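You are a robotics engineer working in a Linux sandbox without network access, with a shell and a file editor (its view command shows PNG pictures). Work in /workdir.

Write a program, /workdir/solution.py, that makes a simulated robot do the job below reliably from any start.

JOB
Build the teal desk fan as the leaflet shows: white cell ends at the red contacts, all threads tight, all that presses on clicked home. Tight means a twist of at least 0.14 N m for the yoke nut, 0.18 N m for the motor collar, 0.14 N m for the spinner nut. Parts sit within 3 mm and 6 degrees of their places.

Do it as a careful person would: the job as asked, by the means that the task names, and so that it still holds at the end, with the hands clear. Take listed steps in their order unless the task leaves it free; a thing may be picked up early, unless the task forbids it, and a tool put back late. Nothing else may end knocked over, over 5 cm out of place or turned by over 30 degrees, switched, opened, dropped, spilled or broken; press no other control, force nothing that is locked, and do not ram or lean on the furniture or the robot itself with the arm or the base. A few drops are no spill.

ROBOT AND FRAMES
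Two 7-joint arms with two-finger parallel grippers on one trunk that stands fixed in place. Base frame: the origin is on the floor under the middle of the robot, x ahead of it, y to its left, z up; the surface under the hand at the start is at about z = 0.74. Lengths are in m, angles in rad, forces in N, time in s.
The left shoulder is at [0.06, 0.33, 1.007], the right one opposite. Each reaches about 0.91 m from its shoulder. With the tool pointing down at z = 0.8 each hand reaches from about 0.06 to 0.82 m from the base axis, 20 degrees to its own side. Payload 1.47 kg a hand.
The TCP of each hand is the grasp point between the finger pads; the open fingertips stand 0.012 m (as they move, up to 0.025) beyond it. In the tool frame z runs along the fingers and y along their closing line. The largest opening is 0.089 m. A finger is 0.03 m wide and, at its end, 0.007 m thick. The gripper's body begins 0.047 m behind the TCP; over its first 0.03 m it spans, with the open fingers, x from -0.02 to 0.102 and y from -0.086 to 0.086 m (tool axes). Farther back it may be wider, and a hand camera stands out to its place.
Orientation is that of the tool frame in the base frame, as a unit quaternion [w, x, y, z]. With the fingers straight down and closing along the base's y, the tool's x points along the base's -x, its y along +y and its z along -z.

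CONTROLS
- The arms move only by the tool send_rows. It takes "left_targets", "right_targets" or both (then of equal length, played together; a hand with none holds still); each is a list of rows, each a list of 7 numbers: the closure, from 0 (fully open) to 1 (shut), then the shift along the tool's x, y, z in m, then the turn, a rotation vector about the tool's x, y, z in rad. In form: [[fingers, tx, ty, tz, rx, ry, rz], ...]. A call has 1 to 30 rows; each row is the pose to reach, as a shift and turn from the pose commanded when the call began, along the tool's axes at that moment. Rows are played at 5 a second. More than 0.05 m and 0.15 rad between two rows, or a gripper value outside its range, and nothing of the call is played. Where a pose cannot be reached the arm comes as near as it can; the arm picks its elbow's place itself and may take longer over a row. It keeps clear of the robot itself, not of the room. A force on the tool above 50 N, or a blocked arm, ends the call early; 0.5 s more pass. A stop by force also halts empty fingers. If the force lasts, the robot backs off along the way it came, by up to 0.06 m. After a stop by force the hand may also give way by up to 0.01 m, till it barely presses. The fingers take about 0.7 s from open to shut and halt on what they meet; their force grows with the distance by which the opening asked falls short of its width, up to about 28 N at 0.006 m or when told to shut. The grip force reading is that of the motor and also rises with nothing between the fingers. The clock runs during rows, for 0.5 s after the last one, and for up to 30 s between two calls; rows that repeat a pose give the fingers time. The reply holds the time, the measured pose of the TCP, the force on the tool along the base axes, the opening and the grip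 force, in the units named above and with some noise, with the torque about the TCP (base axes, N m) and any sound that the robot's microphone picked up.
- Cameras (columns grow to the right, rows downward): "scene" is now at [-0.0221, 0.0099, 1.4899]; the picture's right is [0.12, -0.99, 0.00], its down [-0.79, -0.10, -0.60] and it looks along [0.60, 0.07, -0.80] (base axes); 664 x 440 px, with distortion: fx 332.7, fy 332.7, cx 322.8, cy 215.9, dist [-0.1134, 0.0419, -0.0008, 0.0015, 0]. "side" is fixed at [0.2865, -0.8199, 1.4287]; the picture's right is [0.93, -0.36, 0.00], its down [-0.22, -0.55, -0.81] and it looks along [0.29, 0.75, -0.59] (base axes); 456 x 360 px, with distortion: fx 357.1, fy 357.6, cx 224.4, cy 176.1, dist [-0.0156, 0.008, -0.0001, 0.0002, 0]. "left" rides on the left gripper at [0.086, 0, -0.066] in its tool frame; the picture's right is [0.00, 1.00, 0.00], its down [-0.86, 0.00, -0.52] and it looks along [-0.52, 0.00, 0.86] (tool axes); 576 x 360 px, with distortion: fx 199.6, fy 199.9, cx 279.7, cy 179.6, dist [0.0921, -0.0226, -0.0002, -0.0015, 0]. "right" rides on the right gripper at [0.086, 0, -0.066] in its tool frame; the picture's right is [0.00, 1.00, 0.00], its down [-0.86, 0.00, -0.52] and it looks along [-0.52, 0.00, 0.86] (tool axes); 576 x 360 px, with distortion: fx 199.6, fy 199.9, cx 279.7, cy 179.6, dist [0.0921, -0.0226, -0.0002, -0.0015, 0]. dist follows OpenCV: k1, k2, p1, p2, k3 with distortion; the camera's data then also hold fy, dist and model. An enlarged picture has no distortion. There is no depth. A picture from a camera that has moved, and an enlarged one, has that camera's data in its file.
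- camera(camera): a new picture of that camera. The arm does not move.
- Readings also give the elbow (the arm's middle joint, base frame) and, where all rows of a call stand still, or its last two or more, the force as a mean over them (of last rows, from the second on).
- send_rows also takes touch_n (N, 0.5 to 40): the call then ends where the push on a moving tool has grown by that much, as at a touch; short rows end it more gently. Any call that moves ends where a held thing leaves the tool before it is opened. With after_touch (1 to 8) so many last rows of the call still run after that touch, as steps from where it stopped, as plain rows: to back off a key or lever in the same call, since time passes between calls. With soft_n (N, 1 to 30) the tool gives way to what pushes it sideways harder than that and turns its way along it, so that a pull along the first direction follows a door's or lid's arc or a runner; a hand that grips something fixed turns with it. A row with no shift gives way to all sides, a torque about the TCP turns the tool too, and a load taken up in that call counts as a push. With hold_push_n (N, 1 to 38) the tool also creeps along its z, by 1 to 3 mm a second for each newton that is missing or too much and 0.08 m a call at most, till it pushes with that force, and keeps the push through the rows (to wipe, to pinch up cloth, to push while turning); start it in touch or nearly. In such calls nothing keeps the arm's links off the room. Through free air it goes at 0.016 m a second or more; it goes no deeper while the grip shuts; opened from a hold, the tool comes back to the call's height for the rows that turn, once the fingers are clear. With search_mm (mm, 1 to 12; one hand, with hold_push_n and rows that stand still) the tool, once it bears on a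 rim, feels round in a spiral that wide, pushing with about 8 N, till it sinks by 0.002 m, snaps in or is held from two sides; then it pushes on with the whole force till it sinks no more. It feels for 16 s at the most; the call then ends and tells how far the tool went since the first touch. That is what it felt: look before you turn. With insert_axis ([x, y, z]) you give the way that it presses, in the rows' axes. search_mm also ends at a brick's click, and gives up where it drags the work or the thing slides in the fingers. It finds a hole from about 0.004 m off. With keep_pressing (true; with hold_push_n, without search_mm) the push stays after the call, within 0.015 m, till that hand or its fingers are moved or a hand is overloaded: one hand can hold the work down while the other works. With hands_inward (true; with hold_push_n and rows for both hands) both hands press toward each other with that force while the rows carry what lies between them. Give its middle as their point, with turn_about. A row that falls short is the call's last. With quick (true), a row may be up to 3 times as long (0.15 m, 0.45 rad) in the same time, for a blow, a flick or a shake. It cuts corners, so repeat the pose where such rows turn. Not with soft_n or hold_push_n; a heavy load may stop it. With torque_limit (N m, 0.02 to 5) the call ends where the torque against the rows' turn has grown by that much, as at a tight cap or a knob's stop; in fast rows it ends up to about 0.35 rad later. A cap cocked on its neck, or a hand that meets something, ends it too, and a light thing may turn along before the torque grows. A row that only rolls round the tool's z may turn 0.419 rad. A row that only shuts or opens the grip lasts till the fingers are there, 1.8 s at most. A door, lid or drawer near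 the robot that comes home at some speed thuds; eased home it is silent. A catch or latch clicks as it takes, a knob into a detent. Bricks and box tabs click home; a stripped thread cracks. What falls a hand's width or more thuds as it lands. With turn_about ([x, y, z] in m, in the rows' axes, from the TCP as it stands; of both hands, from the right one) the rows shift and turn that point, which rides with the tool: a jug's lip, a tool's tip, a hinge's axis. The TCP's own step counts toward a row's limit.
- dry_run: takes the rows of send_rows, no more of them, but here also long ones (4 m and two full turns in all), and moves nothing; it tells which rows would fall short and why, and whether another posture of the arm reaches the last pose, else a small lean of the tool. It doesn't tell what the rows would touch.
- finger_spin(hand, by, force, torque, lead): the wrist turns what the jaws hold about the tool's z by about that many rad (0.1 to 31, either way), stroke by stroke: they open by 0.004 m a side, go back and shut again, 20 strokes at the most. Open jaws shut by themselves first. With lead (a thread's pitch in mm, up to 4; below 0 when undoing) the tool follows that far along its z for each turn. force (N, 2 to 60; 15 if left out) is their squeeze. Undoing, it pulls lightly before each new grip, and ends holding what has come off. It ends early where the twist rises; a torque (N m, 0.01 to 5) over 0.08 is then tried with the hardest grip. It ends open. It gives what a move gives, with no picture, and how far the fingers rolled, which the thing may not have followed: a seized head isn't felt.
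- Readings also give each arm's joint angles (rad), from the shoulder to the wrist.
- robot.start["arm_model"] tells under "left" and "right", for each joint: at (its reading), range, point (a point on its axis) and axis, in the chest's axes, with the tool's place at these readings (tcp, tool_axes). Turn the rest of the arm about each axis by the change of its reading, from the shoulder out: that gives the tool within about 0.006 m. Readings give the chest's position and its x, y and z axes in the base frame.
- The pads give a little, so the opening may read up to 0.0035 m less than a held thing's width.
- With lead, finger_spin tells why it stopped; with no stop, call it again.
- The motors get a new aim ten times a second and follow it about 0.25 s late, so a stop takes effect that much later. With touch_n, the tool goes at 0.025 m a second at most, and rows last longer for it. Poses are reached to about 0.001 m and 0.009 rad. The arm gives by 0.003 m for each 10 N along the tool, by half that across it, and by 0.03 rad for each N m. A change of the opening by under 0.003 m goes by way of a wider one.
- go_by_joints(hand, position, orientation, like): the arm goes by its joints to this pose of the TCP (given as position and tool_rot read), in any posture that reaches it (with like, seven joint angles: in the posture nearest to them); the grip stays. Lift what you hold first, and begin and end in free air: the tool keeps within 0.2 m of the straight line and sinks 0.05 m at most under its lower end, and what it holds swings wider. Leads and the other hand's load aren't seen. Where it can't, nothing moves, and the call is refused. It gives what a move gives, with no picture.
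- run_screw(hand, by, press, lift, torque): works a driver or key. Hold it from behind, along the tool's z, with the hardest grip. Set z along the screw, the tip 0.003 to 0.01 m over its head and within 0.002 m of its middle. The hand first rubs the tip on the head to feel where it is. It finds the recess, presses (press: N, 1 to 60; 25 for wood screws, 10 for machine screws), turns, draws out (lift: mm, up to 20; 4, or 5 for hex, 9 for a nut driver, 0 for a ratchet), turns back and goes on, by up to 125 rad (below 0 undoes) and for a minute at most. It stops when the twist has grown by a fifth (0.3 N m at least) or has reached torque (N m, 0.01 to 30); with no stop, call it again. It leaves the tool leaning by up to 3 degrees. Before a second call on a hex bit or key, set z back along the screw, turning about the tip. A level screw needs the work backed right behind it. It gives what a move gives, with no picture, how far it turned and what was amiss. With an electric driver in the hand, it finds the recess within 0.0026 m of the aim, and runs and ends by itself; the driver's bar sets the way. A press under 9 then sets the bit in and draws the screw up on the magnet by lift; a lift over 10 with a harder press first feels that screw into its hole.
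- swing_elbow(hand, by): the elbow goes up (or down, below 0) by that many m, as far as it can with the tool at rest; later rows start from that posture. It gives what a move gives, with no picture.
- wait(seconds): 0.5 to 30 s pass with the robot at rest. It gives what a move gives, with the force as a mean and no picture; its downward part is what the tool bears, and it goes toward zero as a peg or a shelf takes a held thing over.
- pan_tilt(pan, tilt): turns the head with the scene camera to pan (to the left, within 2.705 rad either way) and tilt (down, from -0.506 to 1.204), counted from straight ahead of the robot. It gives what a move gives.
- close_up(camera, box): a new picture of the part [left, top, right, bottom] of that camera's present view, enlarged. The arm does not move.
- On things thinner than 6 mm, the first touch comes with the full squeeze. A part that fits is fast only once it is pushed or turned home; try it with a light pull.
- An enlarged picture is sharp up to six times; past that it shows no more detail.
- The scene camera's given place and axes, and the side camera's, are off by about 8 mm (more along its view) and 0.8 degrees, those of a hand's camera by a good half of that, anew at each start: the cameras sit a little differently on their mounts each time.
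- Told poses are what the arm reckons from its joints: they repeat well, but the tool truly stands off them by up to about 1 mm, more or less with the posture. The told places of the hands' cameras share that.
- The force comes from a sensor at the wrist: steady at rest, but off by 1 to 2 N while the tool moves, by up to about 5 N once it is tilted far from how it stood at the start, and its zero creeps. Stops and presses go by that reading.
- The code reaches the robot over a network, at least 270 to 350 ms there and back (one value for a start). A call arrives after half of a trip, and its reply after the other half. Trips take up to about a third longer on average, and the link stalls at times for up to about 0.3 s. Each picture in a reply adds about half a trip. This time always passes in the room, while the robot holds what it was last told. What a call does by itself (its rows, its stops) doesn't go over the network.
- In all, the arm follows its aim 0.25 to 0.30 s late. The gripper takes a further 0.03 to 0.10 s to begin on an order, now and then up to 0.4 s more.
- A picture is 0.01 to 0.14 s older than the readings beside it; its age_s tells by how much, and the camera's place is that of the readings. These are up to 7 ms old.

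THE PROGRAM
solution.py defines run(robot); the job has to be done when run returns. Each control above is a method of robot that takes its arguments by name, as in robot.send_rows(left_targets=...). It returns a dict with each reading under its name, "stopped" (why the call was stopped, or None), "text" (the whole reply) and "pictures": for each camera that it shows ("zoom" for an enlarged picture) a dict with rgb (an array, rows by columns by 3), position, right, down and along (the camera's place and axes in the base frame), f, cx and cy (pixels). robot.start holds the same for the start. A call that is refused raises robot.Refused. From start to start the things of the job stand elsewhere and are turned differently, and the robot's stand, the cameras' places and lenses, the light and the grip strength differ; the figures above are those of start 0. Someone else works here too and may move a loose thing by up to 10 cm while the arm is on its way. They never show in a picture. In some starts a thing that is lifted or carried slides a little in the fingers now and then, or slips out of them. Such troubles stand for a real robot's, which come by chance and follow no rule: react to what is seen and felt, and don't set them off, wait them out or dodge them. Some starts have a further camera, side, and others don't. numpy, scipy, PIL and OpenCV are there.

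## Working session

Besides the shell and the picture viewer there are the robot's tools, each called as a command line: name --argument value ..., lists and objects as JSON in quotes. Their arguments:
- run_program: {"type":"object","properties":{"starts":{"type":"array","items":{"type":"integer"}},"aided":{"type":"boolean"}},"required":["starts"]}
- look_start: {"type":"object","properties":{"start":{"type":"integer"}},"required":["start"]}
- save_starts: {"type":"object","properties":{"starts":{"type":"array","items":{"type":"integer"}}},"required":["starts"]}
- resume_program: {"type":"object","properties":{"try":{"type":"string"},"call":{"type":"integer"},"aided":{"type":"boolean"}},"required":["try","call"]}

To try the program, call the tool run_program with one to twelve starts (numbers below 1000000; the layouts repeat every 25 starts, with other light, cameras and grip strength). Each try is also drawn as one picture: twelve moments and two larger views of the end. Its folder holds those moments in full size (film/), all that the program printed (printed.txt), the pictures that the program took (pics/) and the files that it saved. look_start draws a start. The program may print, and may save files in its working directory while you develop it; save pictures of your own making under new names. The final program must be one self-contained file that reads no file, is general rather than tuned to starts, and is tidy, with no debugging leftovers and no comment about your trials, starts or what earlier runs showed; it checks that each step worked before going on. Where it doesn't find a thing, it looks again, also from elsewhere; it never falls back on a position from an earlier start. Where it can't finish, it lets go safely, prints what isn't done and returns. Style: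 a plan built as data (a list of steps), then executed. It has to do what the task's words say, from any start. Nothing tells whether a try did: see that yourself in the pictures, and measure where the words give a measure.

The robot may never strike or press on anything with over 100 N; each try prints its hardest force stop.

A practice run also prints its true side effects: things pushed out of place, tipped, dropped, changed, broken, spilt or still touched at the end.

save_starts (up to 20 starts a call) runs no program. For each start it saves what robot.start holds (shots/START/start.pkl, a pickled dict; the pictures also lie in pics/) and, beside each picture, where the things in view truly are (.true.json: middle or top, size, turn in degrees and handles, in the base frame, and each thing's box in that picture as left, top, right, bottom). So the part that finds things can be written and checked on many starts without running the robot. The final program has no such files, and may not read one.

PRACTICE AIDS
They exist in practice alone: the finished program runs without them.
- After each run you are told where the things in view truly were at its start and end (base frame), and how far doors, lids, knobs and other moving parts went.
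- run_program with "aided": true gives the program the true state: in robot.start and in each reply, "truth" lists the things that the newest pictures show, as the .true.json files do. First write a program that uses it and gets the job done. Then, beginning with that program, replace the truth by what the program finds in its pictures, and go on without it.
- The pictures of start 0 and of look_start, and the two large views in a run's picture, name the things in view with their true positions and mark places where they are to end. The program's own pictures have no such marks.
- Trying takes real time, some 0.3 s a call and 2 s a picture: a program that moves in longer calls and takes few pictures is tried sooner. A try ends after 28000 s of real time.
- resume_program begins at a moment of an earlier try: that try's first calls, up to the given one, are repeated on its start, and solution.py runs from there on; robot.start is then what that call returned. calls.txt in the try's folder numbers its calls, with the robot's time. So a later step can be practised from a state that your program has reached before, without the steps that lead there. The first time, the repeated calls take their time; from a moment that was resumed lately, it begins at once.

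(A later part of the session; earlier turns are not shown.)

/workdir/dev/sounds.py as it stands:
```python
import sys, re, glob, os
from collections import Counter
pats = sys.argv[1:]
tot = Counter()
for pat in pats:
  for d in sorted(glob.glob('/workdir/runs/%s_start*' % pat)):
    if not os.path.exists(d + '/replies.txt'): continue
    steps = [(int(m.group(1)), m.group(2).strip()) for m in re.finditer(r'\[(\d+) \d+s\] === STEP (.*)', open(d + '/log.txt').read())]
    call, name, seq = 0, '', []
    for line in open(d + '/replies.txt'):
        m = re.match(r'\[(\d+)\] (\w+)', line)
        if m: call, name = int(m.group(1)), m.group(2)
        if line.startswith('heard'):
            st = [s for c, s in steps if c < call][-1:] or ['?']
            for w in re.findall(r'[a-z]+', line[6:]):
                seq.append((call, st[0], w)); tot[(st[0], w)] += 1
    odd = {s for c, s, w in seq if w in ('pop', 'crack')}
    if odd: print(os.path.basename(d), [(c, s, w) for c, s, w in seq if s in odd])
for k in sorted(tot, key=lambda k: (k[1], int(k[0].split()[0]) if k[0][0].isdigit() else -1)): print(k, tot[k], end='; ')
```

run_program --starts '[112,113,114,115,116,117,118,119,120,121,122,123]'

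```text
start 112: the program ran to its end; ended at 1438 s after 768 calls; force stops 0; side effects: none; picture: runs/034_start112/film.png
truly, at the start (base frame, m): desk fan base middle [0.6, -0.06, 0.75], turned -90.0 degrees; steel weight middle [0.391, -0.308, 0.75], turned 120.0 degrees; steel weight middle [0.656, -0.451, 0.75], turned -113.0 degrees; fan yoke middle [0.762, -0.431, 0.795], turned -83.0 degrees; fan drum middle [0.743, 0.127, 0.766], turned -87.0 degrees; fan motor middle [0.383, -0.139, 0.767], turned -45.0 degrees; desk fan impeller middle [0.438, 0.355, 0.749], turned 88.0 degrees; fan cell middle [0.489, -0.307, 0.749], turned 16.0 degrees; fan cell middle [0.508, -0.093, 0.749], turned 83.0 degrees; dial board middle [0.424, -0.497, 0.758], turned -153.0 degrees; base shell middle [0.482, 0.115, 0.765], turned -67.0 degrees; control knob middle [0.642, -0.261, 0.747], turned -72.0 degrees; control knob middle [0.739, -0.128, 0.747], turned -37.0 degrees; yoke nut middle [0.782, -0.075, 0.748], turned 64.0 degrees; pivot clip middle [0.589, -0.362, 0.747], turned -95.0 degrees; pivot clip middle [0.501, -0.451, 0.747], turned -102.0 degrees
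truly, at the end (base frame, m): desk fan base middle [0.413, 0.045, 0.75], turned -91.0 degrees; steel weight middle [0.428, 0.096, 0.754], turned -91.0 degrees; steel weight middle [0.426, -0.006, 0.754], turned 89.0 degrees; fan yoke middle [0.427, 0.045, 0.829], turned -91.0 degrees; fan drum middle [0.427, 0.045, 0.866], turned 88.0 degrees; fan motor middle [0.427, 0.045, 0.871], turned 88.0 degrees; desk fan impeller middle [0.428, 0.045, 0.88], turned 97.0 degrees; fan cell middle [0.409, 0.045, 0.757], turned 89.0 degrees; fan cell middle [0.443, 0.045, 0.757], turned -91.0 degrees; dial board middle [0.371, 0.046, 0.766], turned -91.0 degrees; base shell middle [0.413, 0.045, 0.772], turned -91.0 degrees; control knob middle [0.371, 0.068, 0.782], turned -73.0 degrees; control knob middle [0.37, 0.024, 0.782], turned -98.0 degrees; yoke nut middle [0.427, 0.045, 0.788], turned 121.0 degrees; pivot clip middle [0.428, 0.121, 0.887], turned -92.0 degrees; pivot clip middle [0.425, -0.031, 0.887], turned 89.0 degrees
weight: the cap does not lie as it seemed to
weight: the cap does not lie as it seemed to
All steps are done.
calls 768 real 2071 cpu 142

start 113: the program ran to its end; ended at 1466 s after 830 calls; force stops 0; side effects: none; picture: runs/034_start113/film.png
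truly, at the start (base frame, m): desk fan base middle [0.6, 0.09, 0.75], turned -90.0 degrees; steel weight middle [0.691, -0.017, 0.75], turned 178.0 degrees; steel weight middle [0.829, -0.224, 0.75], turned 10.0 degrees; fan yoke middle [0.757, -0.202, 0.795], turned -79.0 degrees; fan drum middle [0.705, 0.304, 0.766], turned -93.0 degrees; fan motor middle [0.294, -0.021, 0.767], turned 156.0 degrees; desk fan impeller middle [0.471, 0.48, 0.749], turned -8.0 degrees; fan cell middle [0.455, -0.128, 0.749], turned -102.0 degrees; fan cell middle [0.586, -0.068, 0.757], turned 82.0 degrees; dial board middle [0.382, -0.105, 0.758], turned -163.0 degrees; base shell middle [0.543, 0.281, 0.765], turned 90.0 degrees; control knob middle [0.462, 0.159, 0.747], turned -54.0 degrees; control knob middle [0.534, -0.317, 0.747], turned 15.0 degrees; yoke nut middle [0.409, 0.022, 0.748], turned -89.0 degrees; pivot clip middle [0.666, -0.168, 0.747], turned -148.0 degrees; pivot clip middle [0.666, -0.237, 0.747], turned -72.0 degrees
truly, at the end (base frame, m): desk fan base middle [0.412, 0.018, 0.75], turned -91.0 degrees; steel weight middle [0.427, 0.069, 0.754], turned -91.0 degrees; steel weight middle [0.424, -0.033, 0.754], turned -92.0 degrees; fan yoke middle [0.425, 0.018, 0.829], turned -92.0 degrees; fan drum middle [0.425, 0.018, 0.866], turned -92.0 degrees; fan motor middle [0.425, 0.018, 0.871], turned 86.0 degrees; desk fan impeller middle [0.425, 0.018, 0.88], turned -47.0 degrees; fan cell middle [0.408, 0.018, 0.757], turned -91.0 degrees; fan cell middle [0.442, 0.018, 0.758], turned -91.0 degrees; dial board middle [0.37, 0.019, 0.766], turned 89.0 degrees; base shell middle [0.412, 0.018, 0.772], turned -91.0 degrees; control knob middle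 [0.37, 0.041, 0.782], turned -26.0 degrees; control knob middle [0.369, -0.003, 0.782], turned 14.0 degrees; yoke nut middle [0.426, 0.018, 0.788], turned 13.0 degrees; pivot clip middle [0.428, 0.094, 0.887], turned -92.0 degrees; pivot clip middle [0.423, -0.058, 0.887], turned 88.0 degrees
cell: the fingers did not get the cell2
cell: the fingers did not get the cell2
cell: the fingers did not get the cell2
cell: the fingers did not get the cell2
cell: the fingers did not get the cell2
cell: the fingers did not get the cell2
cell: the fingers did not get the cell2
cell: the fingers did not get the cell2
grille: the grille has slipped out of the fingers
All steps are done.
calls 830 real 2054 cpu 73

start 114: the program ran to its end; ended at 1288 s after 713 calls; force stops 0; side effects: none; picture: runs/034_start114/film.png
truly, at the start (base frame, m): desk fan base middle [0.579, 0.106, 0.75], turned -89.0 degrees; steel weight middle [0.572, 0.223, 0.75], turned 169.0 degrees; steel weight middle [0.683, -0.312, 0.75], turned -130.0 degrees; fan yoke middle [0.746, -0.293, 0.795], turned -89.0 degrees; fan drum middle [0.708, 0.312, 0.766], turned -97.0 degrees; fan motor middle [0.538, -0.261, 0.767], turned 159.0 degrees; desk fan impeller middle [0.469, 0.459, 0.749], turned 133.0 degrees; fan cell middle [0.589, -0.08, 0.755], turned -57.0 degrees; fan cell middle [0.459, -0.204, 0.749], turned 22.0 degrees; dial board middle [0.439, -0.038, 0.758], turned 86.0 degrees; base shell middle [0.378, 0.233, 0.765], turned 9.0 degrees; control knob middle [0.791, 0.034, 0.747], turned 110.0 degrees; control knob middle [0.871, -0.271, 0.747], turned 12.0 degrees; yoke nut middle [0.665, -0.018, 0.748], turned 111.0 degrees; pivot clip middle [0.595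, -0.303, 0.747], turned -76.0 degrees; pivot clip middle [0.593, -0.356, 0.747], turned 44.0 degrees
truly, at the end (base frame, m): desk fan base middle [0.415, 0.0, 0.75], turned -92.0 degrees; steel weight middle [0.432, 0.05, 0.754], turned 88.0 degrees; steel weight middle [0.427, -0.052, 0.754], turned -92.0 degrees; fan yoke middle [0.43, -0.001, 0.829], turned -92.0 degrees; fan drum middle [0.43, -0.001, 0.866], turned -92.0 degrees; fan motor middle [0.43, -0.001, 0.871], turned 88.0 degrees; desk fan impeller middle [0.43, -0.001, 0.88], turned 96.0 degrees; fan cell middle [0.445, -0.001, 0.758], turned -92.0 degrees; fan cell middle [0.411, 0.0, 0.757], turned -92.0 degrees; dial board middle [0.373, 0.001, 0.766], turned 88.0 degrees; base shell middle [0.415, 0.0, 0.772], turned -92.0 degrees; control knob middle [0.374, 0.023, 0.782], turned 123.0 degrees; control knob middle [0.373, -0.021, 0.782], turned 70.0 degrees; yoke nut middle [0.429, -0.001, 0.788], turned 166.0 degrees; pivot clip middle [0.433, 0.075, 0.887], turned 88.0 degrees; pivot clip middle [0.427, -0.077, 0.887], turned 88.0 degrees
All steps are done.
calls 713 real 1819 cpu 66

start 115: the program ran to its end; ended at 1368 s after 784 calls; force stops 0; side effects: none; picture: runs/034_start115/film.png
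truly, at the start (base frame, m): desk fan base middle [0.606, 0.194, 0.75], turned -93.0 degrees; steel weight middle [0.732, 0.029, 0.75], turned -63.0 degrees; steel weight middle [0.454, 0.058, 0.75], turned 72.0 degrees; fan yoke middle [0.757, -0.205, 0.795], turned -87.0 degrees; fan drum middle [0.718, 0.381, 0.766], turned -82.0 degrees; fan motor middle [0.632, -0.165, 0.767], turned -1.0 degrees; desk fan impeller middle [0.436, 0.468, 0.749], turned 23.0 degrees; fan cell middle [0.477, 0.124, 0.749], turned -112.0 degrees; fan cell middle [0.434, -0.014, 0.749], turned 74.0 degrees; dial board middle [0.311, -0.074, 0.758], turned -26.0 degrees; base shell middle [0.413, 0.267, 0.765], turned 122.0 degrees; control knob middle [0.558, 0.3, 0.747], turned 3.0 degrees; control knob middle [0.658, -0.267, 0.747], turned 104.0 degrees; yoke nut middle [0.702, -0.169, 0.748], turned -115.0 degrees; pivot clip middle [0.568, -0.163, 0.747], turned 142.0 degrees; pivot clip middle [0.314, 0.024, 0.747], turned 154.0 degrees
truly, at the end (base frame, m): desk fan base middle [0.441, -0.101, 0.75], turned -91.0 degrees; steel weight middle [0.454, -0.153, 0.754], turned -91.0 degrees; steel weight middle [0.456, -0.05, 0.754], turned 89.0 degrees; fan yoke middle [0.455, -0.101, 0.829], turned -92.0 degrees; fan drum middle [0.455, -0.101, 0.866], turned -92.0 degrees; fan motor middle [0.455, -0.1, 0.871], turned -91.0 degrees; desk fan impeller middle [0.455, -0.1, 0.88], turned 25.0 degrees; fan cell middle [0.437, -0.101, 0.758], turned -91.0 degrees; fan cell middle [0.471, -0.102, 0.758], turned -92.0 degrees; dial board middle [0.399, -0.1, 0.766], turned -92.0 degrees; base shell middle [0.441, -0.101, 0.772], turned -91.0 degrees; control knob middle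 [0.399, -0.078, 0.782], turned 1.0 degrees; control knob middle [0.398, -0.122, 0.782], turned 73.0 degrees; yoke nut middle [0.455, -0.102, 0.788], turned -73.0 degrees; pivot clip middle [0.453, -0.177, 0.887], turned 88.0 degrees; pivot clip middle [0.457, -0.025, 0.887], turned 88.0 degrees
weight: the weight1 has slipped out of the fingers
motor: the motor has slipped out of the fingers
All steps are done.
calls 784 real 2008 cpu 73

start 116: the program ran to its end; ended at 1227 s after 680 calls; force stops 0; side effects: none; picture: runs/034_start116/film.png
truly, at the start (base frame, m): desk fan base middle [0.603, -0.031, 0.75], turned -91.0 degrees; steel weight middle [0.395, -0.237, 0.75], turned 31.0 degrees; steel weight middle [0.659, -0.473, 0.75], turned -84.0 degrees; fan yoke middle [0.756, -0.306, 0.795], turned -83.0 degrees; fan drum middle [0.724, 0.198, 0.766], turned -87.0 degrees; fan motor middle [0.74, -0.042, 0.767], turned -73.0 degrees; desk fan impeller middle [0.549, 0.379, 0.749], turned 26.0 degrees; fan cell middle [0.625, -0.311, 0.749], turned -155.0 degrees; fan cell middle [0.423, -0.106, 0.749], turned -19.0 degrees; dial board middle [0.508, -0.079, 0.758], turned 86.0 degrees; base shell middle [0.408, 0.08, 0.765], turned -24.0 degrees; control knob middle [0.52, -0.351, 0.747], turned 38.0 degrees; control knob middle [0.554, 0.119, 0.747], turned -65.0 degrees; yoke nut middle [0.507, -0.462, 0.748], turned -95.0 degrees; pivot clip middle [0.671, -0.264, 0.747], turned 29.0 degrees; pivot clip middle [0.66, -0.512, 0.747], turned 128.0 degrees
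truly, at the end (base frame, m): desk fan base middle [0.41, 0.016, 0.75], turned -91.0 degrees; steel weight middle [0.425, 0.067, 0.754], turned 88.0 degrees; steel weight middle [0.422, -0.035, 0.754], turned 88.0 degrees; fan yoke middle [0.424, 0.015, 0.829], turned -92.0 degrees; fan drum middle [0.423, 0.015, 0.866], turned -92.0 degrees; fan motor middle [0.424, 0.015, 0.871], turned -93.0 degrees; desk fan impeller middle [0.423, 0.015, 0.88], turned 24.0 degrees; fan cell middle [0.406, 0.016, 0.758], turned -92.0 degrees; fan cell middle [0.44, 0.015, 0.758], turned -91.0 degrees; dial board middle [0.368, 0.017, 0.766], turned 89.0 degrees; base shell middle [0.41, 0.016, 0.772], turned -91.0 degrees; control knob middle [0.368, 0.039, 0.782], turned 36.0 degrees; control knob middle [0.368, -0.005, 0.782], turned -36.0 degrees; yoke nut middle [0.424, 0.016, 0.788], turned -22.0 degrees; pivot clip middle [0.421, -0.061, 0.887], turned 88.0 degrees; pivot clip middle [0.427, 0.091, 0.887], turned -93.0 degrees
base: the base is no longer under the hand as it seemed to be
All steps are done.
calls 680 real 1778 cpu 61

start 117: the program ran to its end; ended at 1372 s after 772 calls; force stops 0; side effects: none; picture: runs/034_start117/film.png
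truly, at the start (base frame, m): desk fan base middle [0.6, 0.09, 0.75], turned -90.0 degrees; steel weight middle [0.473, 0.112, 0.75], turned 140.0 degrees; steel weight middle [0.419, -0.034, 0.75], turned 90.0 degrees; fan yoke middle [0.793, -0.282, 0.795], turned -113.0 degrees; fan drum middle [0.74, 0.265, 0.766], turned -90.0 degrees; fan motor middle [0.416, -0.083, 0.767], turned -30.0 degrees; desk fan impeller middle [0.591, 0.525, 0.749], turned 129.0 degrees; fan cell middle [0.583, -0.065, 0.755], turned -75.0 degrees; fan cell middle [0.494, -0.011, 0.749], turned -80.0 degrees; dial board middle [0.671, -0.033, 0.758], turned -5.0 degrees; base shell middle [0.525, 0.268, 0.765], turned 128.0 degrees; control knob middle [0.746, -0.13, 0.747], turned -155.0 degrees; control knob middle [0.489, -0.123, 0.747], turned 4.0 degrees; yoke nut middle [0.623, -0.297, 0.748], turned 6.0 degrees; pivot clip middle [0.733, 0.017, 0.747], turned 99.0 degrees; pivot clip middle [0.623, -0.148, 0.747], turned 118.0 degrees
truly, at the end (base frame, m): desk fan base middle [0.352, 0.073, 0.75], turned -91.0 degrees; steel weight middle [0.367, 0.124, 0.754], turned 89.0 degrees; steel weight middle [0.365, 0.021, 0.754], turned 89.0 degrees; fan yoke middle [0.366, 0.072, 0.829], turned -92.0 degrees; fan drum middle [0.367, 0.072, 0.866], turned -92.0 degrees; fan motor middle [0.367, 0.072, 0.871], turned -92.0 degrees; desk fan impeller middle [0.367, 0.072, 0.88], turned 97.0 degrees; fan cell middle [0.382, 0.072, 0.758], turned -91.0 degrees; fan cell middle [0.348, 0.073, 0.758], turned -91.0 degrees; dial board middle [0.31, 0.074, 0.766], turned -91.0 degrees; base shell middle [0.352, 0.073, 0.772], turned -91.0 degrees; control knob middle [0.31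, 0.052, 0.782], turned 150.0 degrees; control knob middle [0.311, 0.096, 0.782], turned -28.0 degrees; yoke nut middle [0.366, 0.072, 0.788], turned 63.0 degrees; pivot clip middle [0.363, -0.004, 0.887], turned 88.0 degrees; pivot clip middle [0.369, 0.148, 0.887], turned 88.0 degrees
knob: the knob1 has slipped out of the fingers
clip: the fingers did not get the clip2
clip: the clip2 is not where it was seen
clip: the grille has slipped out of the fingers
clip: the clip2 does not lie as it seemed to
All steps are done.
calls 772 real 1994 cpu 112

start 118: the program ran to its end; ended at 791 s after 467 calls; force stops 0; side effects: none; picture: runs/034_start118/film.png
truly, at the start (base frame, m): desk fan base middle [0.491, -0.048, 0.75], turned -10.0 degrees; steel weight middle [0.378, -0.185, 0.75], turned 3.0 degrees; steel weight middle [0.382, -0.268, 0.75], turned 96.0 degrees; fan yoke middle [0.736, -0.367, 0.795], turned -83.0 degrees; fan drum middle [0.736, 0.184, 0.766], turned -179.0 degrees; fan motor middle [0.65, -0.02, 0.767], turned -81.0 degrees; desk fan impeller middle [0.592, 0.391, 0.749], turned 82.0 degrees; fan cell middle [0.677, -0.135, 0.749], turned 157.0 degrees; fan cell middle [0.448, -0.226, 0.749], turned -8.0 degrees; dial board middle [0.58, -0.489, 0.758], turned -114.0 degrees; base shell middle [0.571, 0.177, 0.765], turned -89.0 degrees; control knob middle [0.617, -0.082, 0.747], turned 38.0 degrees; control knob middle [0.763, -0.194, 0.747], turned 151.0 degrees; yoke nut middle [0.836, -0.413, 0.748], turned -93.0 degrees; pivot clip middle [0.615, -0.193, 0.747], turned 56.0 degrees; pivot clip middle [0.92, -0.334, 0.747], turned 3.0 degrees
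truly, at the end (base frame, m): desk fan base middle [0.407, 0.0, 0.75], turned -90.0 degrees; steel weight middle [0.421, 0.05, 0.754], turned 90.0 degrees; steel weight middle [0.42, -0.051, 0.754], turned 90.0 degrees; fan yoke middle [0.421, 0.0, 0.829], turned -90.0 degrees; fan drum middle [0.421, 0.0, 0.866], turned -90.0 degrees; fan motor middle [0.65, -0.02, 0.767], turned -81.0 degrees; desk fan impeller middle [0.592, 0.391, 0.749], turned 82.0 degrees; fan cell middle [0.437, 0.0, 0.758], turned -90.0 degrees; fan cell middle [0.403, 0.0, 0.758], turned -90.0 degrees; dial board middle [0.365, 0.0, 0.766], turned -90.0 degrees; base shell middle [0.407, 0.0, 0.772], turned -90.0 degrees; control knob middle [0.365, 0.022, 0.782], turned 8.0 degrees; control knob middle [0.365, -0.022, 0.782], turned 106.0 degrees; yoke nut middle [0.421, 0.0, 0.788], turned -45.0 degrees; pivot clip middle [0.421, -0.076, 0.887], turned -90.0 degrees; pivot clip middle [0.92, -0.334, 0.747], turned 3.0 degrees
cell: the cell1 has slipped out of the fingers
shell: the shell has slipped out of the fingers
clip: the clip2 cannot be reached
clip: the clip2 cannot be reached
clip: the clip2 cannot be reached
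clip: the clip2 cannot be reached
clip: the clip2 cannot be reached
clip: the clip2 cannot be reached
clip: the clip2 cannot be reached
clip: the clip2 cannot be reached
clip: the clip2 cannot be reached
clip: the clip2 cannot be reached
Not done: clip, motor, motor collar, impeller, spinner nut, yoke square on the shell, grille, cap.
calls 467 real 1042 cpu 60

start 119: the program ran to its end; ended at 1623 s after 927 calls; force stops 1, the hardest at 50 N; side effects: none; picture: runs/034_start119/film.png
truly, at the start (base frame, m): desk fan base middle [0.603, -0.008, 0.75], turned -87.0 degrees; steel weight middle [0.448, -0.001, 0.75], turned 125.0 degrees; steel weight middle [0.5, -0.382, 0.75], turned -164.0 degrees; fan yoke middle [0.769, -0.291, 0.795], turned -83.0 degrees; fan drum middle [0.731, 0.172, 0.766], turned -83.0 degrees; fan motor middle [0.637, -0.288, 0.767], turned -78.0 degrees; desk fan impeller middle [0.573, 0.235, 0.749], turned -90.0 degrees; fan cell middle [0.397, -0.161, 0.749], turned -80.0 degrees; fan cell middle [0.466, -0.067, 0.749], turned 146.0 degrees; dial board middle [0.69, -0.49, 0.758], turned -168.0 degrees; base shell middle [0.394, 0.135, 0.765], turned 69.0 degrees; control knob middle [0.595, 0.15, 0.747], turned 156.0 degrees; control knob middle [0.456, -0.438, 0.747], turned -39.0 degrees; yoke nut middle [0.619, -0.129, 0.748], turned 100.0 degrees; pivot clip middle [0.706, -0.141, 0.747], turned -177.0 degrees; pivot clip middle [0.566, -0.36, 0.747], turned 69.0 degrees
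truly, at the end (base frame, m): desk fan base middle [0.322, -0.026, 0.75], turned -91.0 degrees; steel weight middle [0.335, -0.077, 0.754], turned 89.0 degrees; steel weight middle [0.338, 0.024, 0.754], turned -91.0 degrees; fan yoke middle [0.337, -0.027, 0.829], turned -91.0 degrees; fan drum middle [0.336, -0.027, 0.866], turned -91.0 degrees; fan motor middle [0.336, -0.027, 0.871], turned -92.0 degrees; desk fan impeller middle [0.336, -0.027, 0.88], turned -47.0 degrees; fan cell middle [0.318, -0.026, 0.757], turned -91.0 degrees; fan cell middle [0.352, -0.027, 0.758], turned -92.0 degrees; dial board middle [0.28, -0.025, 0.766], turned -92.0 degrees; base shell middle [0.322, -0.026, 0.772], turned -91.0 degrees; control knob middle [0.28, -0.047, 0.782], turned -131.0 degrees; control knob middle [0.281, -0.003, 0.782], turned -26.0 degrees; yoke nut middle [0.336, -0.027, 0.788], turned 142.0 degrees; pivot clip middle [0.335, -0.103, 0.887], turned -91.0 degrees; pivot clip middle [0.339, 0.049, 0.887], turned 88.0 degrees
yoke: the yoke does not go home
motor: the fingers did not get the motor
motor: the fingers did not get the motor
motor: the fingers did not get the motor
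motor: the fingers did not get the motor
motor: the fingers did not get the motor
motor: the fingers did not get the motor
motor: the fingers did not get the motor
motor: the motor has slipped out of the fingers
spinner nut: the fingers did not get the spinner
spinner nut: the fingers did not get the spinner
spinner nut: the fingers did not get the spinner
cap: the fingers did not get the cap
cap: the fingers did not get the cap
cap: the fingers did not get the cap
cap: the fingers did not get the cap
cap: the fingers did not get the cap
cap: the fingers did not get the cap
cap: the fingers did not get the cap
cap: the fingers did not get the cap
cap: the fingers did not get the cap
cap: the fingers did not get the cap
Not done: cap.
calls 927 real 2266 cpu 91

start 120: the program ran to its end; ended at 1392 s after 765 calls; force stops 0; side effects: none; picture: runs/034_start120/film.png
truly, at the start (base frame, m): desk fan base middle [0.623, 0.005, 0.75], turned -92.0 degrees; steel weight middle [0.445, -0.191, 0.75], turned -146.0 degrees; steel weight middle [0.747, -0.207, 0.75], turned 49.0 degrees; fan yoke middle [0.65, -0.278, 0.795], turned -107.0 degrees; fan drum middle [0.668, 0.205, 0.766], turned -95.0 degrees; fan motor middle [0.731, -0.105, 0.767], turned -89.0 degrees; desk fan impeller middle [0.502, 0.413, 0.749], turned 93.0 degrees; fan cell middle [0.54, -0.18, 0.754], turned -105.0 degrees; fan cell middle [0.666, -0.104, 0.749], turned -169.0 degrees; dial board middle [0.574, -0.408, 0.758], turned -151.0 degrees; base shell middle [0.441, 0.115, 0.765], turned 29.0 degrees; control knob middle [0.512, -0.093, 0.747], turned 141.0 degrees; control knob middle [0.423, -0.032, 0.747], turned 151.0 degrees; yoke nut middle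 [0.369, -0.299, 0.748], turned 6.0 degrees; pivot clip middle [0.777, -0.089, 0.747], turned 129.0 degrees; pivot clip middle [0.575, -0.469, 0.747], turned -105.0 degrees
truly, at the end (base frame, m): desk fan base middle [0.416, 0.076, 0.75], turned -91.0 degrees; steel weight middle [0.431, 0.127, 0.754], turned -91.0 degrees; steel weight middle [0.428, 0.024, 0.754], turned -91.0 degrees; fan yoke middle [0.429, 0.076, 0.829], turned -92.0 degrees; fan drum middle [0.429, 0.076, 0.866], turned -92.0 degrees; fan motor middle [0.429, 0.076, 0.871], turned -92.0 degrees; desk fan impeller middle [0.429, 0.076, 0.88], turned 96.0 degrees; fan cell middle [0.446, 0.076, 0.758], turned -92.0 degrees; fan cell middle [0.412, 0.076, 0.758], turned -91.0 degrees; dial board middle [0.374, 0.077, 0.766], turned -91.0 degrees; base shell middle [0.416, 0.076, 0.772], turned -91.0 degrees; control knob middle [0.373, 0.055, 0.782], turned 139.0 degrees; control knob middle [0.374, 0.099, 0.782], turned 60.0 degrees; yoke nut middle [0.43, 0.076, 0.788], turned 62.0 degrees; pivot clip middle [0.427, 0.0, 0.887], turned 88.0 degrees; pivot clip middle [0.431, 0.152, 0.887], turned 88.0 degrees
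weight: the weight2 is no longer under the hand as it seemed to be
weight: the weight2 is not where it was seen
All steps are done.
calls 765 real 1944 cpu 73

start 121: the program ran to its end; ended at 1198 s after 704 calls; force stops 0; side effects: none; picture: runs/034_start121/film.png
truly, at the start (base frame, m): desk fan base middle [0.61, 0.172, 0.75], turned -73.0 degrees; steel weight middle [0.49, 0.228, 0.75], turned -15.0 degrees; steel weight middle [0.523, -0.069, 0.75], turned 124.0 degrees; fan yoke middle [0.761, -0.097, 0.795], turned -87.0 degrees; fan drum middle [0.736, 0.366, 0.766], turned -89.0 degrees; fan motor middle [0.396, 0.069, 0.767], turned 99.0 degrees; desk fan impeller middle [0.51, 0.572, 0.749], turned 110.0 degrees; fan cell middle [0.549, 0.025, 0.755], turned -88.0 degrees; fan cell middle [0.515, 0.023, 0.755], turned -88.0 degrees; dial board middle [0.622, -0.047, 0.758], turned 178.0 degrees; base shell middle [0.53, 0.383, 0.765], turned 81.0 degrees; control knob middle [0.757, 0.015, 0.747], turned 134.0 degrees; control knob middle [0.488, 0.146, 0.747], turned -150.0 degrees; yoke nut middle [0.77, -0.245, 0.748], turned 59.0 degrees; pivot clip middle [0.584, -0.171, 0.747], turned 152.0 degrees; pivot clip middle [0.351, -0.116, 0.747], turned -83.0 degrees
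truly, at the end (base frame, m): desk fan base middle [0.407, 0.001, 0.75], turned -91.0 degrees; steel weight middle [0.422, 0.052, 0.754], turned -92.0 degrees; steel weight middle [0.419, -0.05, 0.754], turned 88.0 degrees; fan yoke middle [0.421, 0.001, 0.829], turned -92.0 degrees; fan drum middle [0.421, 0.0, 0.866], turned -92.0 degrees; fan motor middle [0.421, 0.0, 0.871], turned 89.0 degrees; desk fan impeller middle [0.421, 0.0, 0.88], turned 97.0 degrees; fan cell middle [0.437, 0.0, 0.758], turned -91.0 degrees; fan cell middle [0.403, 0.001, 0.758], turned -91.0 degrees; dial board middle [0.365, 0.002, 0.766], turned 89.0 degrees; base shell middle [0.407, 0.001, 0.772], turned -91.0 degrees; control knob middle [0.364, -0.02, 0.782], turned -152.0 degrees; control knob middle [0.365, 0.024, 0.782], turned -76.0 degrees; yoke nut middle [0.421, 0.001, 0.788], turned 116.0 degrees; pivot clip middle [0.418, -0.075, 0.887], turned -92.0 degrees; pivot clip middle [0.424, 0.077, 0.887], turned -92.0 degrees
All steps are done.
calls 704 real 1817 cpu 72

start 122: the program ran to its end; ended at 1237 s after 694 calls; force stops 0; side effects: none; picture: runs/034_start122/film.png
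truly, at the start (base frame, m): desk fan base middle [0.406, 0.024, 0.75], turned -170.0 degrees; steel weight middle [0.428, -0.383, 0.75], turned -31.0 degrees; steel weight middle [0.669, -0.413, 0.75], turned -101.0 degrees; fan yoke middle [0.751, -0.383, 0.795], turned -87.0 degrees; fan drum middle [0.669, 0.161, 0.766], turned -1.0 degrees; fan motor middle [0.633, 0.05, 0.767], turned -123.0 degrees; desk fan impeller middle [0.647, 0.352, 0.749], turned -152.0 degrees; fan cell middle [0.727, -0.115, 0.749], turned 135.0 degrees; fan cell middle [0.642, -0.112, 0.749], turned 80.0 degrees; dial board middle [0.862, -0.398, 0.758], turned 92.0 degrees; base shell middle [0.435, 0.203, 0.765], turned 13.0 degrees; control knob middle [0.66, -0.266, 0.747], turned -73.0 degrees; control knob middle [0.428, -0.186, 0.747], turned -143.0 degrees; yoke nut middle [0.752, -0.183, 0.748], turned -6.0 degrees; pivot clip middle [0.803, -0.384, 0.747], turned -2.0 degrees; pivot clip middle [0.682, -0.477, 0.747], turned 141.0 degrees
truly, at the end (base frame, m): desk fan base middle [0.408, -0.002, 0.75], turned -92.0 degrees; steel weight middle [0.423, 0.049, 0.754], turned 88.0 degrees; steel weight middle [0.42, -0.053, 0.754], turned -92.0 degrees; fan yoke middle [0.422, -0.002, 0.829], turned -92.0 degrees; fan drum middle [0.422, -0.003, 0.866], turned 88.0 degrees; fan motor middle [0.422, -0.003, 0.871], turned -92.0 degrees; desk fan impeller middle [0.422, -0.003, 0.88], turned -119.0 degrees; fan cell middle [0.404, -0.002, 0.757], turned -92.0 degrees; fan cell middle [0.438, -0.003, 0.758], turned -92.0 degrees; dial board middle [0.366, 0.0, 0.766], turned 88.0 degrees; base shell middle [0.408, -0.002, 0.772], turned -92.0 degrees; control knob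 middle [0.365, -0.022, 0.782], turned -89.0 degrees; control knob middle [0.366, 0.022, 0.782], turned -159.0 degrees; yoke nut middle [0.422, -0.002, 0.788], turned 35.0 degrees; pivot clip middle [0.425, 0.074, 0.887], turned 87.0 degrees; pivot clip middle [0.419, -0.078, 0.887], turned -92.0 degrees
yoke nut: the nut is not where it was seen
All steps are done.
calls 694 real 1804 cpu 72

start 123: the program ran to its end; ended at 1255 s after 709 calls; force stops 0; side effects: none; picture: runs/034_start123/film.png
truly, at the start (base frame, m): desk fan base middle [0.561, 0.08, 0.75], turned -91.0 degrees; steel weight middle [0.722, -0.036, 0.75], turned -102.0 degrees; steel weight middle [0.414, -0.233, 0.75], turned -81.0 degrees; fan yoke middle [0.749, -0.172, 0.795], turned -96.0 degrees; fan drum middle [0.743, 0.183, 0.766], turned -87.0 degrees; fan motor middle [0.694, -0.239, 0.767], turned 39.0 degrees; desk fan impeller middle [0.573, 0.47, 0.749], turned -129.0 degrees; fan cell middle [0.542, -0.171, 0.749], turned 45.0 degrees; fan cell middle [0.383, -0.127, 0.749], turned -71.0 degrees; dial board middle [0.445, -0.296, 0.758], turned -39.0 degrees; base shell middle [0.535, 0.276, 0.765], turned 72.0 degrees; control knob middle [0.408, 0.004, 0.747], turned -86.0 degrees; control knob middle [0.64, -0.21, 0.747], turned -20.0 degrees; yoke nut middle [0.539, -0.275, 0.748], turned -48.0 degrees; pivot clip middle [0.741, -0.292, 0.747], turned 175.0 degrees; pivot clip middle [0.387, 0.071, 0.747], turned -28.0 degrees
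truly, at the end (base frame, m): desk fan base middle [0.483, 0.064, 0.75], turned -91.0 degrees; steel weight middle [0.496, 0.013, 0.754], turned 89.0 degrees; steel weight middle [0.498, 0.115, 0.754], turned -91.0 degrees; fan yoke middle [0.497, 0.064, 0.829], turned -92.0 degrees; fan drum middle [0.497, 0.064, 0.866], turned -92.0 degrees; fan motor middle [0.497, 0.064, 0.871], turned 88.0 degrees; desk fan impeller middle [0.497, 0.064, 0.88], turned -152.0 degrees; fan cell middle [0.513, 0.063, 0.757], turned -91.0 degrees; fan cell middle [0.479, 0.064, 0.757], turned -91.0 degrees; dial board middle [0.441, 0.064, 0.766], turned -91.0 degrees; base shell middle [0.483, 0.064, 0.772], turned -91.0 degrees; control knob middle [0.441, 0.086, 0.782], turned -147.0 degrees; control knob middle [0.441, 0.042, 0.782], turned -36.0 degrees; yoke nut middle [0.497, 0.063, 0.788], turned 10.0 degrees; pivot clip middle [0.499, 0.14, 0.887], turned -92.0 degrees; pivot clip middle [0.494, -0.012, 0.887], turned -92.0 degrees
All steps are done.
calls 709 real 1816 cpu 66
```

```bash
cd /workdir/runs; python ../dev/sounds.py 034; echo; for r in 112 113 114 115; do echo "-- $r"; grep -A16 "INJECTED" 034_start$r/log.txt | grep "INJECTED\|snap\|height\|after" | cut -c1-120 | awk '!s[$3 $4]++ || /INJ|after|height/' | head -24; done; for r in 116 117 120 121 122 123; do awk '/STEP 21/{f=1} f' 034_start$r/log.txt | grep "press\|height\|after cap" | tail -3 | cut -c1-100; done
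```

```text
('4 cell', 'snap') 11; ('5 cell', 'snap') 12; ('6 dial board', 'snap') 12; ('7 shell', 'snap') 12; ('8 knob', 'snap') 12; ('9 knob', 'snap') 12; ('13 clip', 'snap') 12; ('14 clip', 'snap') 11; ('20 grille', 'snap') 11; ('21 cap', 'snap') 10; ('15 motor', 'thud') 1; 
-- 112
[755 1418s] INJECTED RELEASE 0.83 [] 
[760 1428s] press 4.62 [0.05 0.41 5.4 ] [-1.   0.1  1.3] ['snap'] 
[761 1429s] press 3.71 [0.15 0.41 5.2 ] [-1.1 -0.1  3.3] ['snap'] 
[762 1430s] press 2.60 [0.25 0.31 5.2 ] [-1.6  0.5  4.6] ['snap'] 
[763 1431s] press 1.36 [0.55 0.51 5.1 ] [-1.8 -0.7  6. ] ['snap'] 
[764 1432s] press -0.02 [0.25 0.41 5.  ] [-1.3  0.4  7.2] ['snap'] 
[764 1432s] height 5.00 
[767 1435s] after cap [ 0.51  0.14 26.2   0.    0.   -0.  ] ['snap'] 
-- 113
[817 1445s] INJECTED RELEASE 0.74 [] 
[822 1456s] press 4.23 [0.04 0.02 4.9 ] [-0.3  0.3  1.6] ['snap'] 
[823 1457s] press 3.34 [0.24 0.02 4.8 ] [-0.6  0.1  3.6] ['snap'] 
[824 1458s] press 2.25 [0.54 0.22 4.7 ] [-0.9 -0.3  5. ] ['snap'] 
[825 1459s] press 1.02 [0.34 0.32 4.6 ] [-0.5 -0.8  6.6] ['snap'] 
[826 1460s] press -0.37 [0.94 0.42 4.5 ] [-1.1 -1.2  8.4] ['snap'] 
[826 1460s] height 4.50 
[829 1463s] after cap [ 0.97  0.1  26.2   0.    0.    0.  ] ['snap'] 
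-- 114
[295 467s] INJECTED RELEASE 0.95 [] 
[300 478s] press 6.65 [0.56 0.14 7.4 ] [ 0.3 -0.1  1.4] ['snap'] 
[301 480s] press 5.76 [0.56 0.04 7.4 ] [0.6 0.2 1.9] ['snap'] 
[302 481s] press 4.82 [0.56 0.14 7.3 ] [-0.3 -0.7  4.5] ['snap'] 
[302 481s] height 7.30 
[305 484s] after knob1 [  22.37  -41.92   28.      0.      0.   1570.8 ] ['snap'] 
[461 791s] INJECTED RELEASE 1.44 [] 
[466 801s] press 8.21 [0.08 0.01 8.9 ] [ 0.3 -0.5  1.8] ['snap'] 
[467 802s] press 7.27 [-0.22  0.01  8.8 ] [ 0.7 -1.1  3.8] ['snap'] 
[468 803s] press 6.13 [0.08 0.01 8.8 ] [ 0.1 -0.8  3.6] ['snap'] 
[469 804s] press 5.01 [0.08 0.01 8.7 ] [-0.1 -1.8  6.8] ['snap'] 
[469 804s] height 8.70 
[472 807s] after clip1 [ 76.19   0.35 105.5    0.     0.    -7.58] ['snap'] 
[670 1222s] INJECTED RELEASE 1.36 [] 
[675 1232s] press 7.18 [ 0.67 -0.22  7.4 ] [ 0.1 -1.  -0.6] ['snap'] 
[676 1233s] press 6.43 [ 0.67 -0.22  7.4 ] [ 0.1 -1.  -0.1] ['snap'] 
[677 1234s] press 5.63 [ 0.47 -0.12  7.1 ] [ 0.  -0.8  1.4] ['snap'] 
[678 1235s] press 4.68 [ 0.57 -0.22  7.1 ] [-0.2 -0.4  3. ] ['snap'] 
[679 1236s] press 3.57 [ 0.37 -0.32  7.1 ] [ 0.3 -0.2  4.4] ['snap'] 
[680 1237s] press 2.32 [ 0.67 -0.52  7.  ] [-0.8  0.   6.2] ['snap'] 
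[681 1238s] press 0.89 [ 0.67 -0.42  7.  ] [-0.7 -0.2  8.6] ['snap'] 
[682 1240s] press -0.78 [ 1.67 -0.12  7.2 ] [-2.  2. 13.] ['snap'] 
[682 1240s] height 7.20 
[685 1243s] after grille [   0.32    0.63   47.5     0.      0.   1570.8 ] ['snap'] 
-- 115
[209 335s] INJECTED RELEASE 1.29 [] 
[214 344s] press 21.39 [ 0.25  0.11 21.4 ] [-0.4  0.2 -0.4] ['snap'] 
[215 345s] press 20.69 [ 0.25  0.11 21.4 ] [-0.2  0.3  0.2] ['snap'] 
[216 346s] press 19.95 [ 0.25  0.21 21.4 ] [-0.8 -0.3  2.2] ['snap'] 
[217 348s] press 19.01 [ 0.35  0.21 21.4 ] [-1.7 -0.8  4.7] ['snap'] 
[218 349s] press 17.82 [ 0.35  0.41 21.3 ] [-2.4 -1.4  6.9] ['snap'] 
[219 350s] press 16.41 [ 0.45  0.41 21.2 ] [-2.1 -0.9 10. ] ['snap'] 
[219 350s] height 21.20 
[222 352s] after board [ -0.18 -41.67   8.     0.     0.    -2.2 ] ['snap'] 
[240 387s] INJECTED RELEASE 0.39 ['snap'] 
[244 391s] after shell [-1.42 -2.38  7.    0.    0.   -4.12] ['snap'] 
[263 417s] press -1.50 [-0.42 -0.58 -0.43] [-0.5 -0.3  1.2] ['snap'] 
[726 1279s] INJECTED RELEASE 1.44 [] 
[733 1291s] press 5.20 [-0.5  -0.13  6.8 ] [ 0.  -1.4  3.8] ['snap'] 
[734 1292s] press 4.15 [-0.2  -0.33  6.8 ] [-0.5  0.4  5.4] ['snap'] 
[735 1293s] press 2.94 [-0.2  -0.23  6.7 ] [-0.3 -0.5  6.6] ['snap'] 
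[736 1294s] press 1.61 [-0.3  -0.53  6.7 ] [-0.9  0.8  8.1] ['snap'] 
[737 1295s] press 0.13 [-0.1  -0.53  6.7 ] [-1.6  0.6 10.3] ['snap'] 
[737 1295s] height 6.70 
[740 1298s] after grille [  -0.63    0.06   47.5     0.      0.   1570.8 ] ['snap'] 
[771 1348s] INJECTED RELEASE 0.56 [] 
[776 1358s] press 4.01 [0.14 0.06 4.8 ] [-0.3 -0.1  2.2] ['snap'] 
[777 1359s] press 3.10 [0.24 0.06 4.7 ] [-0.4  0.2  4.1] ['snap'] 
[778 1360s] press 2.00 [0.24 0.16 4.7 ] [-0.5 -0.5  5. ] ['snap'] 
[675 1219s] press -1.05 [ 0.75 -0.27 -0.26] [ 0.7 -0.5  1.1] ['snap'] 
[675 1219s] height -0.26 
[679 1224s] after cap [ 0.31  0.26 26.2   0.    0.   -0.  ] ['snap'] 
[767 1365s] press -0.84 [ 0.01 -0.14 -0.53] [-2.   0.8  1. ] ['snap'] 
[767 1365s] height -0.53 
[771 1369s] after cap [ 0.04 -0.51 26.2   0.    0.    0.  ] ['snap'] 
[760 1384s] press -0.67 [-0.16  0.62 -0.41] [-0.1 -1.3  0.8] ['snap'] 
[760 1384s] height -0.41 
[764 1389s] after cap [ 0.25  0.01 26.2   0.    0.    0.  ] ['snap'] 
[699 1190s] press -0.68 [-0.27  0.36  0.13] [-0.4 -0.9  1.6] ['snap'] 
[699 1190s] height 0.13 
[703 1194s] after cap [ 0.26 -0.05 26.2   0.    0.    0.  ] ['snap'] 
[689 1230s] press -1.36 [-0.01  0.4  -0.72] [-0.5  0.2  2.4] ['snap'] 
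[689 1230s] height -0.72 
[693 1234s] after cap [ 0.75 -0.53 26.2   0.    0.   -0.  ] ['snap'] 
[704 1247s] press -1.81 [ 0.   -0.17 -0.41] [-1.  -0.1  2.3] ['snap'] 
[704 1247s] height -0.41 
[708 1252s] after cap [ 0.62  0.13 26.2   0.    0.    0.  ] ['snap'] 
```

```bash
cd /workdir/runs/034_start119; grep -n "stopped" replies.txt | grep -v "as much as was asked\|torque" | cut -c1-260 | head; grep -n "TROUBLE\|STEP\|shut\|last look\|calibrate" log.txt | awk -F: '$1>330' | cut -c1-170 | head -90
```

```text
14513:stopped in row 1 (right hand): the force on the tool passed its limit at 50 N (the readings are from after the stop); the commanded pose is now the measured one
348:[440 717s] === STEP 12 drum 
352:[447 729s] last look drum 0.77 0.87 [ 0.01 -0.27  0.    0.    0.   -1.95] #99
353:[449 734s] shut drum 38.00 38.00 [-0.4 -0.5  0.5] None 
367:[465 760s] === STEP 13 clip 
370:[471 768s] last look clip2 0.92 1.00 [-0.07  0.07  0.    0.    0.    3.57] #104
371:[473 772s] shut clip2 30.70 31.00 [-0.5  0.3  0.1] None 
382:[487 789s] === STEP 14 clip 
385:[493 798s] last look clip1 0.75 1.00 [-0.35 -0.14  0.    0.    0.    7.04] #109
386:[495 802s] shut clip1 30.70 31.00 [-0.2  0.1 -0.6] None 
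396:[507 816s] === STEP 15 motor 
400:[513 825s] last look motor 0.78 1.00 [-0.28  0.26  0.    0.    0.    4.37] #115
401:[515 830s] shut motor 11.90 22.00 [-0.1  0.5  2.8] None 
402:[516 832s] TROUBLE the fingers did not get the motor  
406:[522 841s] last look motor 0.82 1.00 [0.18 0.07 0.   0.   0.   6.78] #118
408:[524 846s] shut motor 11.90 22.00 [-0.5  0.6  3. ] None 
409:[525 849s] TROUBLE the fingers did not get the motor  
413:[531 858s] last look motor 0.84 1.00 [-0.36  0.5   0.    0.    0.   -1.43] #122
415:[533 864s] shut motor 28.10 28.00 [-0.2  0.1 -0.6] None 
419:[545 882s] last look motor 0.81 1.00 [ 0.09 -0.29  0.    0.    0.   -8.34] #126
420:[547 886s] shut motor 11.90 22.00 [-0.8  0.5  3.8] None 
421:[548 889s] TROUBLE the fingers did not get the motor  
425:[554 898s] last look motor 0.85 1.00 [-0.59  0.74  0.    0.    0.    6.67] #129
427:[556 903s] shut motor 11.90 22.00 [-0.6  0.3  3.9] None 
428:[557 906s] TROUBLE the fingers did not get the motor  
432:[563 915s] last look motor 0.86 1.00 [-0.19  0.49  0.    0.    0.    2.65] #133
434:[565 920s] shut motor 11.90 22.00 [-0.4  0.2  3.3] None 
435:[566 923s] TROUBLE the fingers did not get the motor  
439:[572 932s] last look motor 0.81 1.00 [ 0.12  0.42  0.    0.    0.   -3.99] #137
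441:[574 937s] shut motor 11.90 22.00 [-0.4  0.1  3.8] None 
442:[575 940s] TROUBLE the fingers did not get the motor  
446:[581 949s] last look motor 0.84 1.00 [-0.22 -0.33  0.    0.    0.   -7.86] #141
448:[583 955s] shut motor 28.10 28.00 [ 0.1  0.  -0.3] None 
452:[594 971s] last look motor 0.88 1.00 [-0.3   0.27  0.    0.    0.    4.25] #145
453:[596 976s] shut motor 11.90 22.00 [-0.6  0.1  4.7] None 
454:[597 978s] TROUBLE the fingers did not get the motor  
458:[603 988s] last look motor 0.73 1.00 [ 0.46  0.15  0.    0.    0.   -0.08] #148
460:[605 993s] shut motor 22.10 22.00 [ 0.1  0.1 -0.2] None 
461:[607 996s] TROUBLE the motor has slipped out of the fingers  
468:[618 1016s] last look motor 0.75 1.00 [0.18 0.62 0.   0.   0.   7.21] #156
470:[620 1021s] shut motor 22.10 22.00 [ 0.1 -0.2 -0.2] None 
482:[636 1045s] === STEP 16 motor collar 
485:[642 1054s] last look collar 0.61 1.00 [-0.31 -0.16  0.    0.    0.    0.  ] #162
486:[644 1058s] shut collar 45.20 46.30 [ 0.2  0.2 -0.2] None 
505:[673 1141s] === STEP 17 impeller 
508:[679 1151s] last look impeller 0.86 0.92 [-0.47 -0.04  0.    0.    0.   -0.8 ] #167
509:[681 1154s] shut impeller 26.10 26.00 [-0.4 -0.6  1. ] None 
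522:[697 1176s] === STEP 18 spinner nut 
525:[703 1186s] last look spinner 0.77 1.00 [-0.01 -0.1   0.    0.    0.    0.  ] #172
526:[705 1190s] shut spinner 0.00 22.40 [-0.1  0.5  3.4] None 
527:[706 1192s] TROUBLE the fingers did not get the spinner  
531:[712 1203s] last look spinner 0.40 1.00 [ 0.43 -0.77  0.    0.    0.    0.  ] #175
533:[714 1207s] shut spinner 0.00 22.40 [0.2 0.3 2.7] None 
534:[715 1210s] TROUBLE the fingers did not get the spinner  
538:[721 1220s] last look spinner 0.75 1.00 [0.28 0.4  0.   0.   0.   0.  ] #179
540:[723 1223s] shut spinner 0.00 22.40 [-0.3 -0.4  3.8] None 
541:[724 1226s] TROUBLE the fingers did not get the spinner  
547:[733 1241s] last look spinner 0.83 1.00 [-0.23  0.12  0.    0.    0.    0.  ] #185
549:[735 1245s] shut spinner 20.80 22.40 [ 0.1  0.1 -0.1] None 
553:[746 1261s] last look spinner 0.73 1.00 [-0.01  0.29  0.    0.    0.    0.  ] #189
554:[748 1265s] shut spinner 22.10 22.40 [ 0.2 -0.3 -0.2] None 
583:[794 1389s] === STEP 19 yoke square on the shell 
620:[815 1428s] === STEP 20 grille 
623:[820 1441s] last look grille 0.86 0.85 [ 0.18 -0.42  0.    0.    0.    0.  ] #223
624:[822 1445s] shut grille 41.90 42.20 [-0.6 -0.2  0.7] None 
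636:[836 1465s] === STEP 21 cap 
639:[842 1475s] last look cap 0.82 1.00 [0.16 0.21 0.   0.   0.   0.  ] #228
640:[844 1479s] shut cap 0.00 38.00 [ 0.6 -0.3 -0.1] stopped in row 1 (right hand): the force on the tool passed its limit at 50 N (the readings are from after the stop);
641:[845 1481s] TROUBLE the fingers did not get the cap  
645:[851 1490s] last look cap 0.85 1.00 [-0.73  0.18  0.    0.    0.    0.  ] #231
647:[853 1493s] shut cap 0.00 38.00 [-0.2 -2.3  5.5] None 
648:[854 1496s] TROUBLE the fingers did not get the cap  
652:[860 1506s] last look cap 0.80 1.00 [-0.07 -0.02  0.    0.    0.    0.  ] #235
654:[862 1510s] shut cap 0.00 38.00 [-2.1  0.3  6.2] None 
655:[863 1512s] TROUBLE the fingers did not get the cap  
659:[869 1521s] last look cap 0.83 1.00 [-0.05 -0.26  0.    0.    0.    0.  ] #239
661:[871 1524s] shut cap 0.00 38.00 [ 0.  -1.2  4.4] None 
662:[872 1527s] TROUBLE the fingers did not get the cap  
666:[878 1536s] last look cap 0.89 1.00 [-0.44 -0.05  0.    0.    0.    0.  ] #243
668:[880 1540s] shut cap 0.00 38.00 [ 0.  -0.3  4.5] None 
669:[881 1542s] TROUBLE the fingers did not get the cap  
673:[887 1552s] last look cap 0.83 1.00 [-0.33  0.2   0.    0.    0.    0.  ] #247
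675:[889 1555s] shut cap 0.00 38.00 [ 1.  -0.8  4. ] None 
676:[890 1557s] TROUBLE the fingers did not get the cap  
680:[896 1566s] last look cap 0.87 1.00 [-0.48  0.33  0.    0.    0.    0.  ] #251
682:[898 1570s] shut cap 0.00 38.00 [0.6 1.1 4.4] None 
683:[899 1574s] TROUBLE the fingers did not get the cap  
687:[905 1583s] last look cap 0.76 1.00 [0.12 0.21 0.   0.   0.   0.  ] #255
689:[907 1586s] shut cap 0.00 38.00 [ 1.2 -0.6  4.9] None 
690:[908 1588s] TROUBLE the fingers did not get the cap  
694:[914 1598s] last look cap 0.83 1.00 [0.17 0.12 0.   0.   0.   0.  ] #259
```

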